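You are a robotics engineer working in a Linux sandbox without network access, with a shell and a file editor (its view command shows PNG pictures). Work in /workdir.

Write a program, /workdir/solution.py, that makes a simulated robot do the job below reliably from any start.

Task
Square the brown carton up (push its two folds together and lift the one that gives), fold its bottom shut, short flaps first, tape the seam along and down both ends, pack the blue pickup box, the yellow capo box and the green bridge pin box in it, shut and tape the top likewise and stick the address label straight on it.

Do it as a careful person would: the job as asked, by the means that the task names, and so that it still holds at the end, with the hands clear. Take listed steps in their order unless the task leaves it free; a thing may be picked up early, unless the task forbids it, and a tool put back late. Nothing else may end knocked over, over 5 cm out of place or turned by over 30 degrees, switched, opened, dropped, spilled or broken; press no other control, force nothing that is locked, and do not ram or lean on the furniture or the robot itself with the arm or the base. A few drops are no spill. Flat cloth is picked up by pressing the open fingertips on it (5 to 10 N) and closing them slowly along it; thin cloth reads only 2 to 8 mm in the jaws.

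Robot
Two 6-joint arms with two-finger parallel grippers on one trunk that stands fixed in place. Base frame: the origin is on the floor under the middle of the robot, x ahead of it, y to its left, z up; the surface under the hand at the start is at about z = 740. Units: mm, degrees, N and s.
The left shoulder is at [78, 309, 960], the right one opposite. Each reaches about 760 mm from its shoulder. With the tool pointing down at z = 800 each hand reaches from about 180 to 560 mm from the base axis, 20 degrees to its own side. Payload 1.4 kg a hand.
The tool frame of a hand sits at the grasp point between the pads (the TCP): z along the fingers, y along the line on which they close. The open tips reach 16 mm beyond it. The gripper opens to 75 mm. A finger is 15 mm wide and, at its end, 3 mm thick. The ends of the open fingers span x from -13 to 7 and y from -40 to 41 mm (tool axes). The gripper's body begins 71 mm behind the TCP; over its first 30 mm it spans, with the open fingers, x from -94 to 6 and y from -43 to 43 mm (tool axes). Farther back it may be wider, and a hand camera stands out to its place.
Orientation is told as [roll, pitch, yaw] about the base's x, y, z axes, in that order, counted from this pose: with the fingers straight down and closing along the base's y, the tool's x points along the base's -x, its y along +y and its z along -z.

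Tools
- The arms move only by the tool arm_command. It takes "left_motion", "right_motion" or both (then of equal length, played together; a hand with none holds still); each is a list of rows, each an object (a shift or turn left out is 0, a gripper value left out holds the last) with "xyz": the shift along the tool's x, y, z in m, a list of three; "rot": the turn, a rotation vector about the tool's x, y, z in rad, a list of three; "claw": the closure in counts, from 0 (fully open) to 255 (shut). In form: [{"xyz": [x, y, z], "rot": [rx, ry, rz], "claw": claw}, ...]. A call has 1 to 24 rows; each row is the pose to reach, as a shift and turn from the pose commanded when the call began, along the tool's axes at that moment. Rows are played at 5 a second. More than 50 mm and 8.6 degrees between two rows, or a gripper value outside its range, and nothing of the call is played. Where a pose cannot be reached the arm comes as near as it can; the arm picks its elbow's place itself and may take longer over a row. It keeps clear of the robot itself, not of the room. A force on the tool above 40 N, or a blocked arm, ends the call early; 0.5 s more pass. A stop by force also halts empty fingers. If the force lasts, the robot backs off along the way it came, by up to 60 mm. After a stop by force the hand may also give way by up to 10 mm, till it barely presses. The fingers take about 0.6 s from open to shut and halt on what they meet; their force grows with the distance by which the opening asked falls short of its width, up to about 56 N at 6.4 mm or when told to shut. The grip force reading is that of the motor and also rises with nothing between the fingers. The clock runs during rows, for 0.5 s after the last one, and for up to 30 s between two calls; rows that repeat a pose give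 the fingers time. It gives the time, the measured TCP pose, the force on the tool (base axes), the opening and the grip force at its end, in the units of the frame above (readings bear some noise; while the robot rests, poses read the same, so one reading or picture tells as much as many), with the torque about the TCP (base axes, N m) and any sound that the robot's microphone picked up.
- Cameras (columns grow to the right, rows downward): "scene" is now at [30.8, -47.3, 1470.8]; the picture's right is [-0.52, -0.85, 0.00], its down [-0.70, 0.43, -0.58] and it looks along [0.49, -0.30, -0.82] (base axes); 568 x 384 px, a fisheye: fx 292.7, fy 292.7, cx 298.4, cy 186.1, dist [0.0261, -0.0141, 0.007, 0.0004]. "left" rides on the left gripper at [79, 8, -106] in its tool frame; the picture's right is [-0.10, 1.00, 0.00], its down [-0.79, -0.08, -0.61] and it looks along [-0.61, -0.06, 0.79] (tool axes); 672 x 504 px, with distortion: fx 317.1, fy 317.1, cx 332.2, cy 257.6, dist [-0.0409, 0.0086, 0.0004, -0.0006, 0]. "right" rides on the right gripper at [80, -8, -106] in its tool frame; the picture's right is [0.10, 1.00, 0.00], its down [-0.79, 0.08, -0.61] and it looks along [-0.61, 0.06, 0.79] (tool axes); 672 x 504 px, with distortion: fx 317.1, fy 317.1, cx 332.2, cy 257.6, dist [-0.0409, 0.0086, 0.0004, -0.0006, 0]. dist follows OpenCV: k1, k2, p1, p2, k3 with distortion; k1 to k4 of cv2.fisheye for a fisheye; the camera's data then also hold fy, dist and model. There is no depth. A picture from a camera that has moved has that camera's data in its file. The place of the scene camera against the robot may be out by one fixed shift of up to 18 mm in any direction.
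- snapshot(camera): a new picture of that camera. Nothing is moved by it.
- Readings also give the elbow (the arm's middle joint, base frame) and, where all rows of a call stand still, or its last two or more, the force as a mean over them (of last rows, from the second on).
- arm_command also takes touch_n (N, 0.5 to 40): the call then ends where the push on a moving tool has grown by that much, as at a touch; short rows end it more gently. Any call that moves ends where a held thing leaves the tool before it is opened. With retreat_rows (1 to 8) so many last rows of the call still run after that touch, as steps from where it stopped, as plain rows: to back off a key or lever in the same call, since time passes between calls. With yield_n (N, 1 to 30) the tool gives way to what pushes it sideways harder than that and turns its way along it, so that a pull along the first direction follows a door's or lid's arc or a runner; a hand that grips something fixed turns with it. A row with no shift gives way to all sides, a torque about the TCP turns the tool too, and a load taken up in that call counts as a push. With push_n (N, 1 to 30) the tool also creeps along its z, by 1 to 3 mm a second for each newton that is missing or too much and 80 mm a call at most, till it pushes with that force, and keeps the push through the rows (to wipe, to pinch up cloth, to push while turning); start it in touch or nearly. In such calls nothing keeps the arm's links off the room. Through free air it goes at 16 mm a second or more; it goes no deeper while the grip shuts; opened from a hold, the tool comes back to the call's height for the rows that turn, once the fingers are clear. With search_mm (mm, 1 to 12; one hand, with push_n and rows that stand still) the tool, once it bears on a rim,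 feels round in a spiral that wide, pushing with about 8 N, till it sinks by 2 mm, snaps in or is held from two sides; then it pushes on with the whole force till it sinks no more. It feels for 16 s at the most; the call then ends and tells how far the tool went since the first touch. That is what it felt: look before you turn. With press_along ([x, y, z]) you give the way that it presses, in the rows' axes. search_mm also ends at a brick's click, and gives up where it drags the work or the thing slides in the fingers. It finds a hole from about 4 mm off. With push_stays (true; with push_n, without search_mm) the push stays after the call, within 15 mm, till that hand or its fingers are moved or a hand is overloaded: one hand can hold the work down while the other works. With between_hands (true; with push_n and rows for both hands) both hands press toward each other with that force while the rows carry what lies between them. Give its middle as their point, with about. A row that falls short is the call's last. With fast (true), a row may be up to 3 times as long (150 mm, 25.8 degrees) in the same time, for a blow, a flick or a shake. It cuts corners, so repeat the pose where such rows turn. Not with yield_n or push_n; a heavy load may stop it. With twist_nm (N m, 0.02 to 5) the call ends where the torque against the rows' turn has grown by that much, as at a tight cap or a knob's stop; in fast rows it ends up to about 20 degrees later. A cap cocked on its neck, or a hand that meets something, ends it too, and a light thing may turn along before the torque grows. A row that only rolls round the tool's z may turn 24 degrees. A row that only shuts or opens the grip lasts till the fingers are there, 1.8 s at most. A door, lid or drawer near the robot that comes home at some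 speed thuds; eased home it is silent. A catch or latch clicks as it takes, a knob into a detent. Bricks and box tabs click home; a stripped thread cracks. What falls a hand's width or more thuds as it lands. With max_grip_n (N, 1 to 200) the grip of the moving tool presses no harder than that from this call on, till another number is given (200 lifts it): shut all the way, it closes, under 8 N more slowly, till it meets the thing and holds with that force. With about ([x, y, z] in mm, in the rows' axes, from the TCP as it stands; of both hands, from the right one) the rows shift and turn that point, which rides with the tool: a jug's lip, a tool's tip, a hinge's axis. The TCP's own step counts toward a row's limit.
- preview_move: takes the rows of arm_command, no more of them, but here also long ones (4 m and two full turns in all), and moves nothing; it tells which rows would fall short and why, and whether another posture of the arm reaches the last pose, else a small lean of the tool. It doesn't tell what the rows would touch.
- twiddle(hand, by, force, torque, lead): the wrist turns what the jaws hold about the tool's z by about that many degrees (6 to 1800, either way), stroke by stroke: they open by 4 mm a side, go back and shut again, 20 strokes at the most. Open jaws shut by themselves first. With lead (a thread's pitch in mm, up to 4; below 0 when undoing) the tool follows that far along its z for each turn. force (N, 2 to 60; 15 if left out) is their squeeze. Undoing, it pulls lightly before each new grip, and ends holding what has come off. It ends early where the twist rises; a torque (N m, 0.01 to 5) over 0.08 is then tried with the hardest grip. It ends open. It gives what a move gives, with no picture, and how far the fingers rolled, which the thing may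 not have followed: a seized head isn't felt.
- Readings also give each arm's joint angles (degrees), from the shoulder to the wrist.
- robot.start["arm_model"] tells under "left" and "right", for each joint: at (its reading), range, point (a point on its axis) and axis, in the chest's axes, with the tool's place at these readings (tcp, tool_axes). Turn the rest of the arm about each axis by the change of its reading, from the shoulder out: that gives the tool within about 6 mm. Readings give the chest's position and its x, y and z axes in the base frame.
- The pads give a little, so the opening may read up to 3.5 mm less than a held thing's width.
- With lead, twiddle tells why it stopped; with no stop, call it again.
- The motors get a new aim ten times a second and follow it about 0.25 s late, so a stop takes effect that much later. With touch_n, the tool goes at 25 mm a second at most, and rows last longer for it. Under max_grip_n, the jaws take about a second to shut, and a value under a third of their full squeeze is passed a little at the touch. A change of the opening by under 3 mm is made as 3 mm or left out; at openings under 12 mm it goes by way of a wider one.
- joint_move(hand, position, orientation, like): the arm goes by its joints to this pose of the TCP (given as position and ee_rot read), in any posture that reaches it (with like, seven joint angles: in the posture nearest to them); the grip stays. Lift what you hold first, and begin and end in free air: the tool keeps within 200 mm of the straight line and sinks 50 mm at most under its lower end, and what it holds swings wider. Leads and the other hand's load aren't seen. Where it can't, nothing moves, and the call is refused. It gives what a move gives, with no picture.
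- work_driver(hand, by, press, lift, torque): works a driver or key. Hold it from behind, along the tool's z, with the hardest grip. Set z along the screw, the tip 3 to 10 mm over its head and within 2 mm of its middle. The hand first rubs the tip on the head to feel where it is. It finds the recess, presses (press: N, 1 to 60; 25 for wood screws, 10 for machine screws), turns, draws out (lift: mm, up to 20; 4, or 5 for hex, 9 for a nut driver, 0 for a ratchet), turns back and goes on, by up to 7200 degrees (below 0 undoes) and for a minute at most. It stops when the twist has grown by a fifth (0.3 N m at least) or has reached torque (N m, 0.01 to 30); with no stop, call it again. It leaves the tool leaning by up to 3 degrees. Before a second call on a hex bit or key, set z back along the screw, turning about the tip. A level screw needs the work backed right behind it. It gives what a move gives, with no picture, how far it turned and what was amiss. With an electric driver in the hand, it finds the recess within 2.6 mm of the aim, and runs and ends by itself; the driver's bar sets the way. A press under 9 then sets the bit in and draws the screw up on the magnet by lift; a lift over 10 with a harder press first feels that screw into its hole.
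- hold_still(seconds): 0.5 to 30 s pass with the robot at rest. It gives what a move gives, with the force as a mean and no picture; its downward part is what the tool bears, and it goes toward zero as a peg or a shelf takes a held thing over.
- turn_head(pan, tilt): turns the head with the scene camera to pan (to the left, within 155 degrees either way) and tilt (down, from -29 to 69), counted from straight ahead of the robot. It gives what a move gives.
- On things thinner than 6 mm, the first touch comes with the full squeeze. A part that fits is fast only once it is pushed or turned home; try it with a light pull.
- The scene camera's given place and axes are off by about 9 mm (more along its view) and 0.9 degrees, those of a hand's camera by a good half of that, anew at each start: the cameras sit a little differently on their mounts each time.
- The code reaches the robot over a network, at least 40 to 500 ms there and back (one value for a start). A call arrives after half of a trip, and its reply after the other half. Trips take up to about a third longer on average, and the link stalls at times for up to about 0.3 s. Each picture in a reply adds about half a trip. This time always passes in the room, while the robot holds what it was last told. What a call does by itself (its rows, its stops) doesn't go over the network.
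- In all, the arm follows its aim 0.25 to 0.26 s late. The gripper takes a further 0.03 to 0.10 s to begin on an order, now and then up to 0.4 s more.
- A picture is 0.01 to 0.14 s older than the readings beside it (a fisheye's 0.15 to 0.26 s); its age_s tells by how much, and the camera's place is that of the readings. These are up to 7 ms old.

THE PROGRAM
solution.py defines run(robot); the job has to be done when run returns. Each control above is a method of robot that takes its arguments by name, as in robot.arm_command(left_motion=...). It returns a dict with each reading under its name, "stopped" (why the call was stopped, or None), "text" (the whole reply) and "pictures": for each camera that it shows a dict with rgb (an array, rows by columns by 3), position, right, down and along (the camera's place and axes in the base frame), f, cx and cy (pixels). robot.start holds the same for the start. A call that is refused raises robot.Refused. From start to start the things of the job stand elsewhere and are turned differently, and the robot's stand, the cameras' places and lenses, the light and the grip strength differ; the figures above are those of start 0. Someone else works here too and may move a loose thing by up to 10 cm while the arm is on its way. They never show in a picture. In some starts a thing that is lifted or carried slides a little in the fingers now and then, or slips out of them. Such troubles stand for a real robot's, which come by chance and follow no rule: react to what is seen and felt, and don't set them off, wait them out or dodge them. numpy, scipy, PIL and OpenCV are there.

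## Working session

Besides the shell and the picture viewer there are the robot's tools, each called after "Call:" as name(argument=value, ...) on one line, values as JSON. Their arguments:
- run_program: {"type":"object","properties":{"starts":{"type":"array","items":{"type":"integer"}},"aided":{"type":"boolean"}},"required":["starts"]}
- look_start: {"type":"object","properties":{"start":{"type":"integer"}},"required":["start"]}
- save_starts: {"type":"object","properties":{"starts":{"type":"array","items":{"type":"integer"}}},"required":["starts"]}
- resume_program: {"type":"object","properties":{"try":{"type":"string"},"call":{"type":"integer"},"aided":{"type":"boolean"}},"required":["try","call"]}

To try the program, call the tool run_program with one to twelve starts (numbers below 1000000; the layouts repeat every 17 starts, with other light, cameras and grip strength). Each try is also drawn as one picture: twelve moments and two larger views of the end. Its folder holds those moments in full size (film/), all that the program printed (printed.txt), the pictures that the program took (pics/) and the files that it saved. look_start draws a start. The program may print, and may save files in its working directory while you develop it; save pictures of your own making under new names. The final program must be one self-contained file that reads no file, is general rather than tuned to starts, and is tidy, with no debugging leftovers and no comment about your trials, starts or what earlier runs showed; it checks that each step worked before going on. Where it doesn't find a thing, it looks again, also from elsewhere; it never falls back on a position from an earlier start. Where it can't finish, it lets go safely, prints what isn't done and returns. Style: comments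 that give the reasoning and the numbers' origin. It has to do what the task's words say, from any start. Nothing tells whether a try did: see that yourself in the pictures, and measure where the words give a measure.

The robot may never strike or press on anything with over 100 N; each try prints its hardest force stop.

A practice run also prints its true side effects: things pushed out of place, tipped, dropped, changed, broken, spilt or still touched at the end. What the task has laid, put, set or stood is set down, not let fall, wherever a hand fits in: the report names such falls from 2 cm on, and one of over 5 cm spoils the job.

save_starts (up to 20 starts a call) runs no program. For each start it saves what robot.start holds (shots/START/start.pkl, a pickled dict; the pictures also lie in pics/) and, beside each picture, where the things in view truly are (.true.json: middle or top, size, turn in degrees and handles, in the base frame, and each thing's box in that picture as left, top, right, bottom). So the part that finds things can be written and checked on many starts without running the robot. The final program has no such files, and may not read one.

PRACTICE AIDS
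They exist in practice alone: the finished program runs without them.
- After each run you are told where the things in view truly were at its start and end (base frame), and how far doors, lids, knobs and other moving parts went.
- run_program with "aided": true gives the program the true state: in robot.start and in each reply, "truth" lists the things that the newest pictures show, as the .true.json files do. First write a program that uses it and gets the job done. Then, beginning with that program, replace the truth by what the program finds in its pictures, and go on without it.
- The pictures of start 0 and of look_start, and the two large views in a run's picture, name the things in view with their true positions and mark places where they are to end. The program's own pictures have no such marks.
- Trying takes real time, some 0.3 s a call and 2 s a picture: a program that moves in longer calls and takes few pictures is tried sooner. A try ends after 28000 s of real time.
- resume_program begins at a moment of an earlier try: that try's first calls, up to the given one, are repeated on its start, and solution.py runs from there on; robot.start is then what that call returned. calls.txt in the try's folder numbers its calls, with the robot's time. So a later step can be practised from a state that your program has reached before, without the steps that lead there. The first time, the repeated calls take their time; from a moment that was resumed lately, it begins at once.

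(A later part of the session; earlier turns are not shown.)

View /workdir/tmp/green.png

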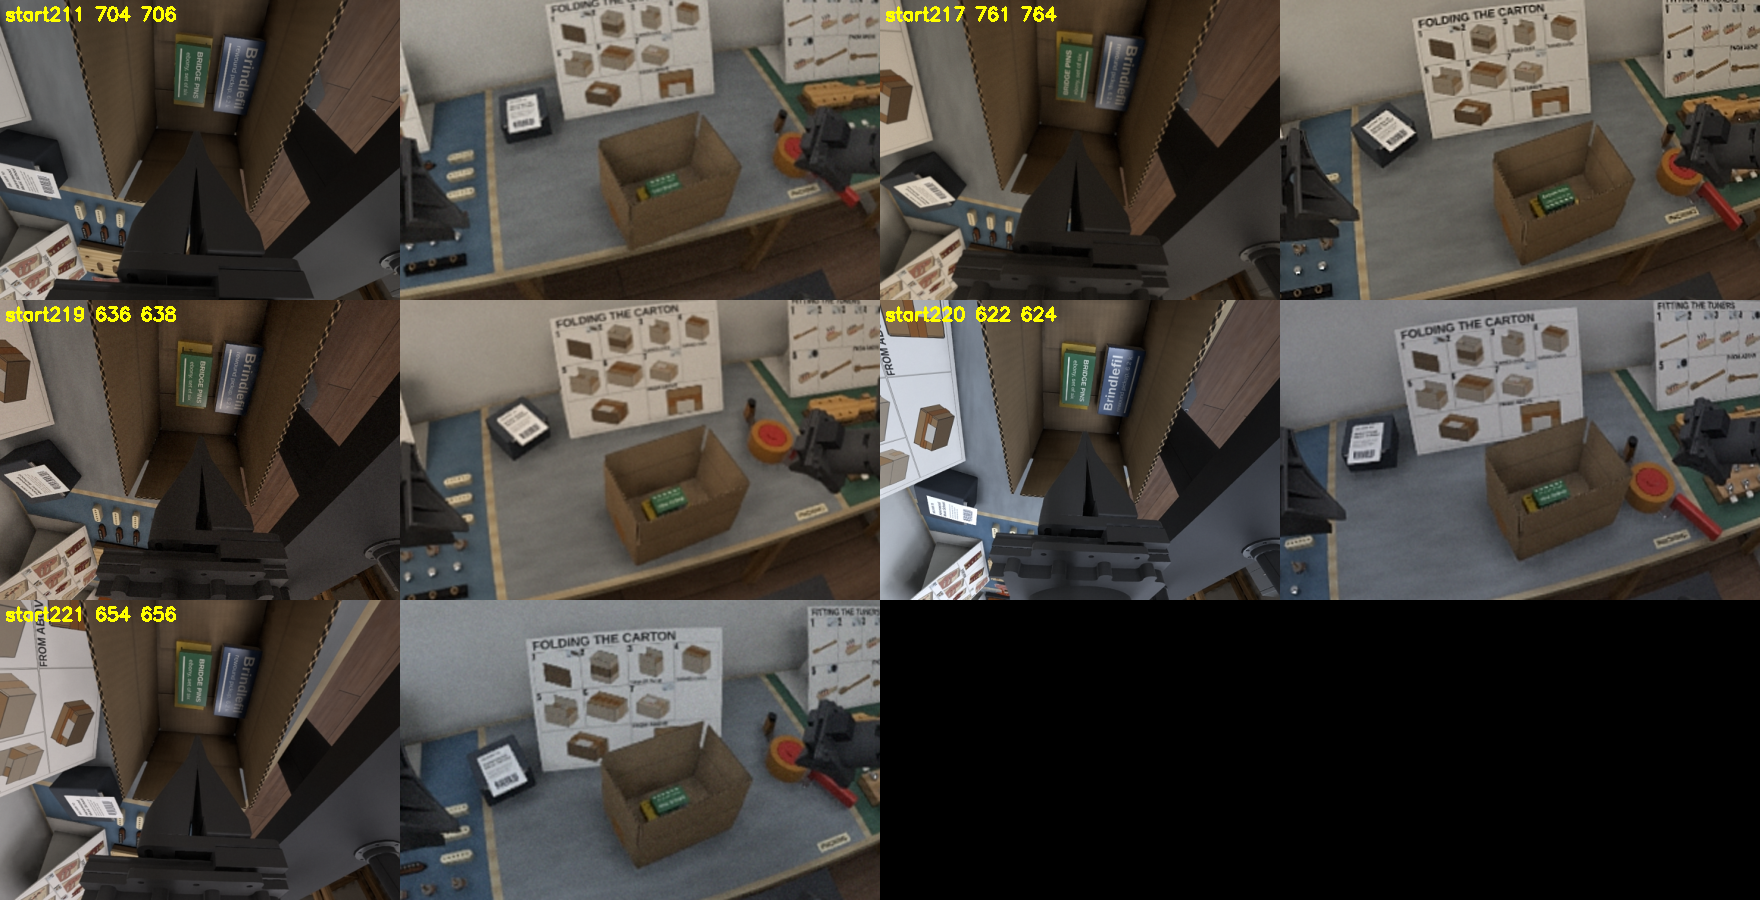

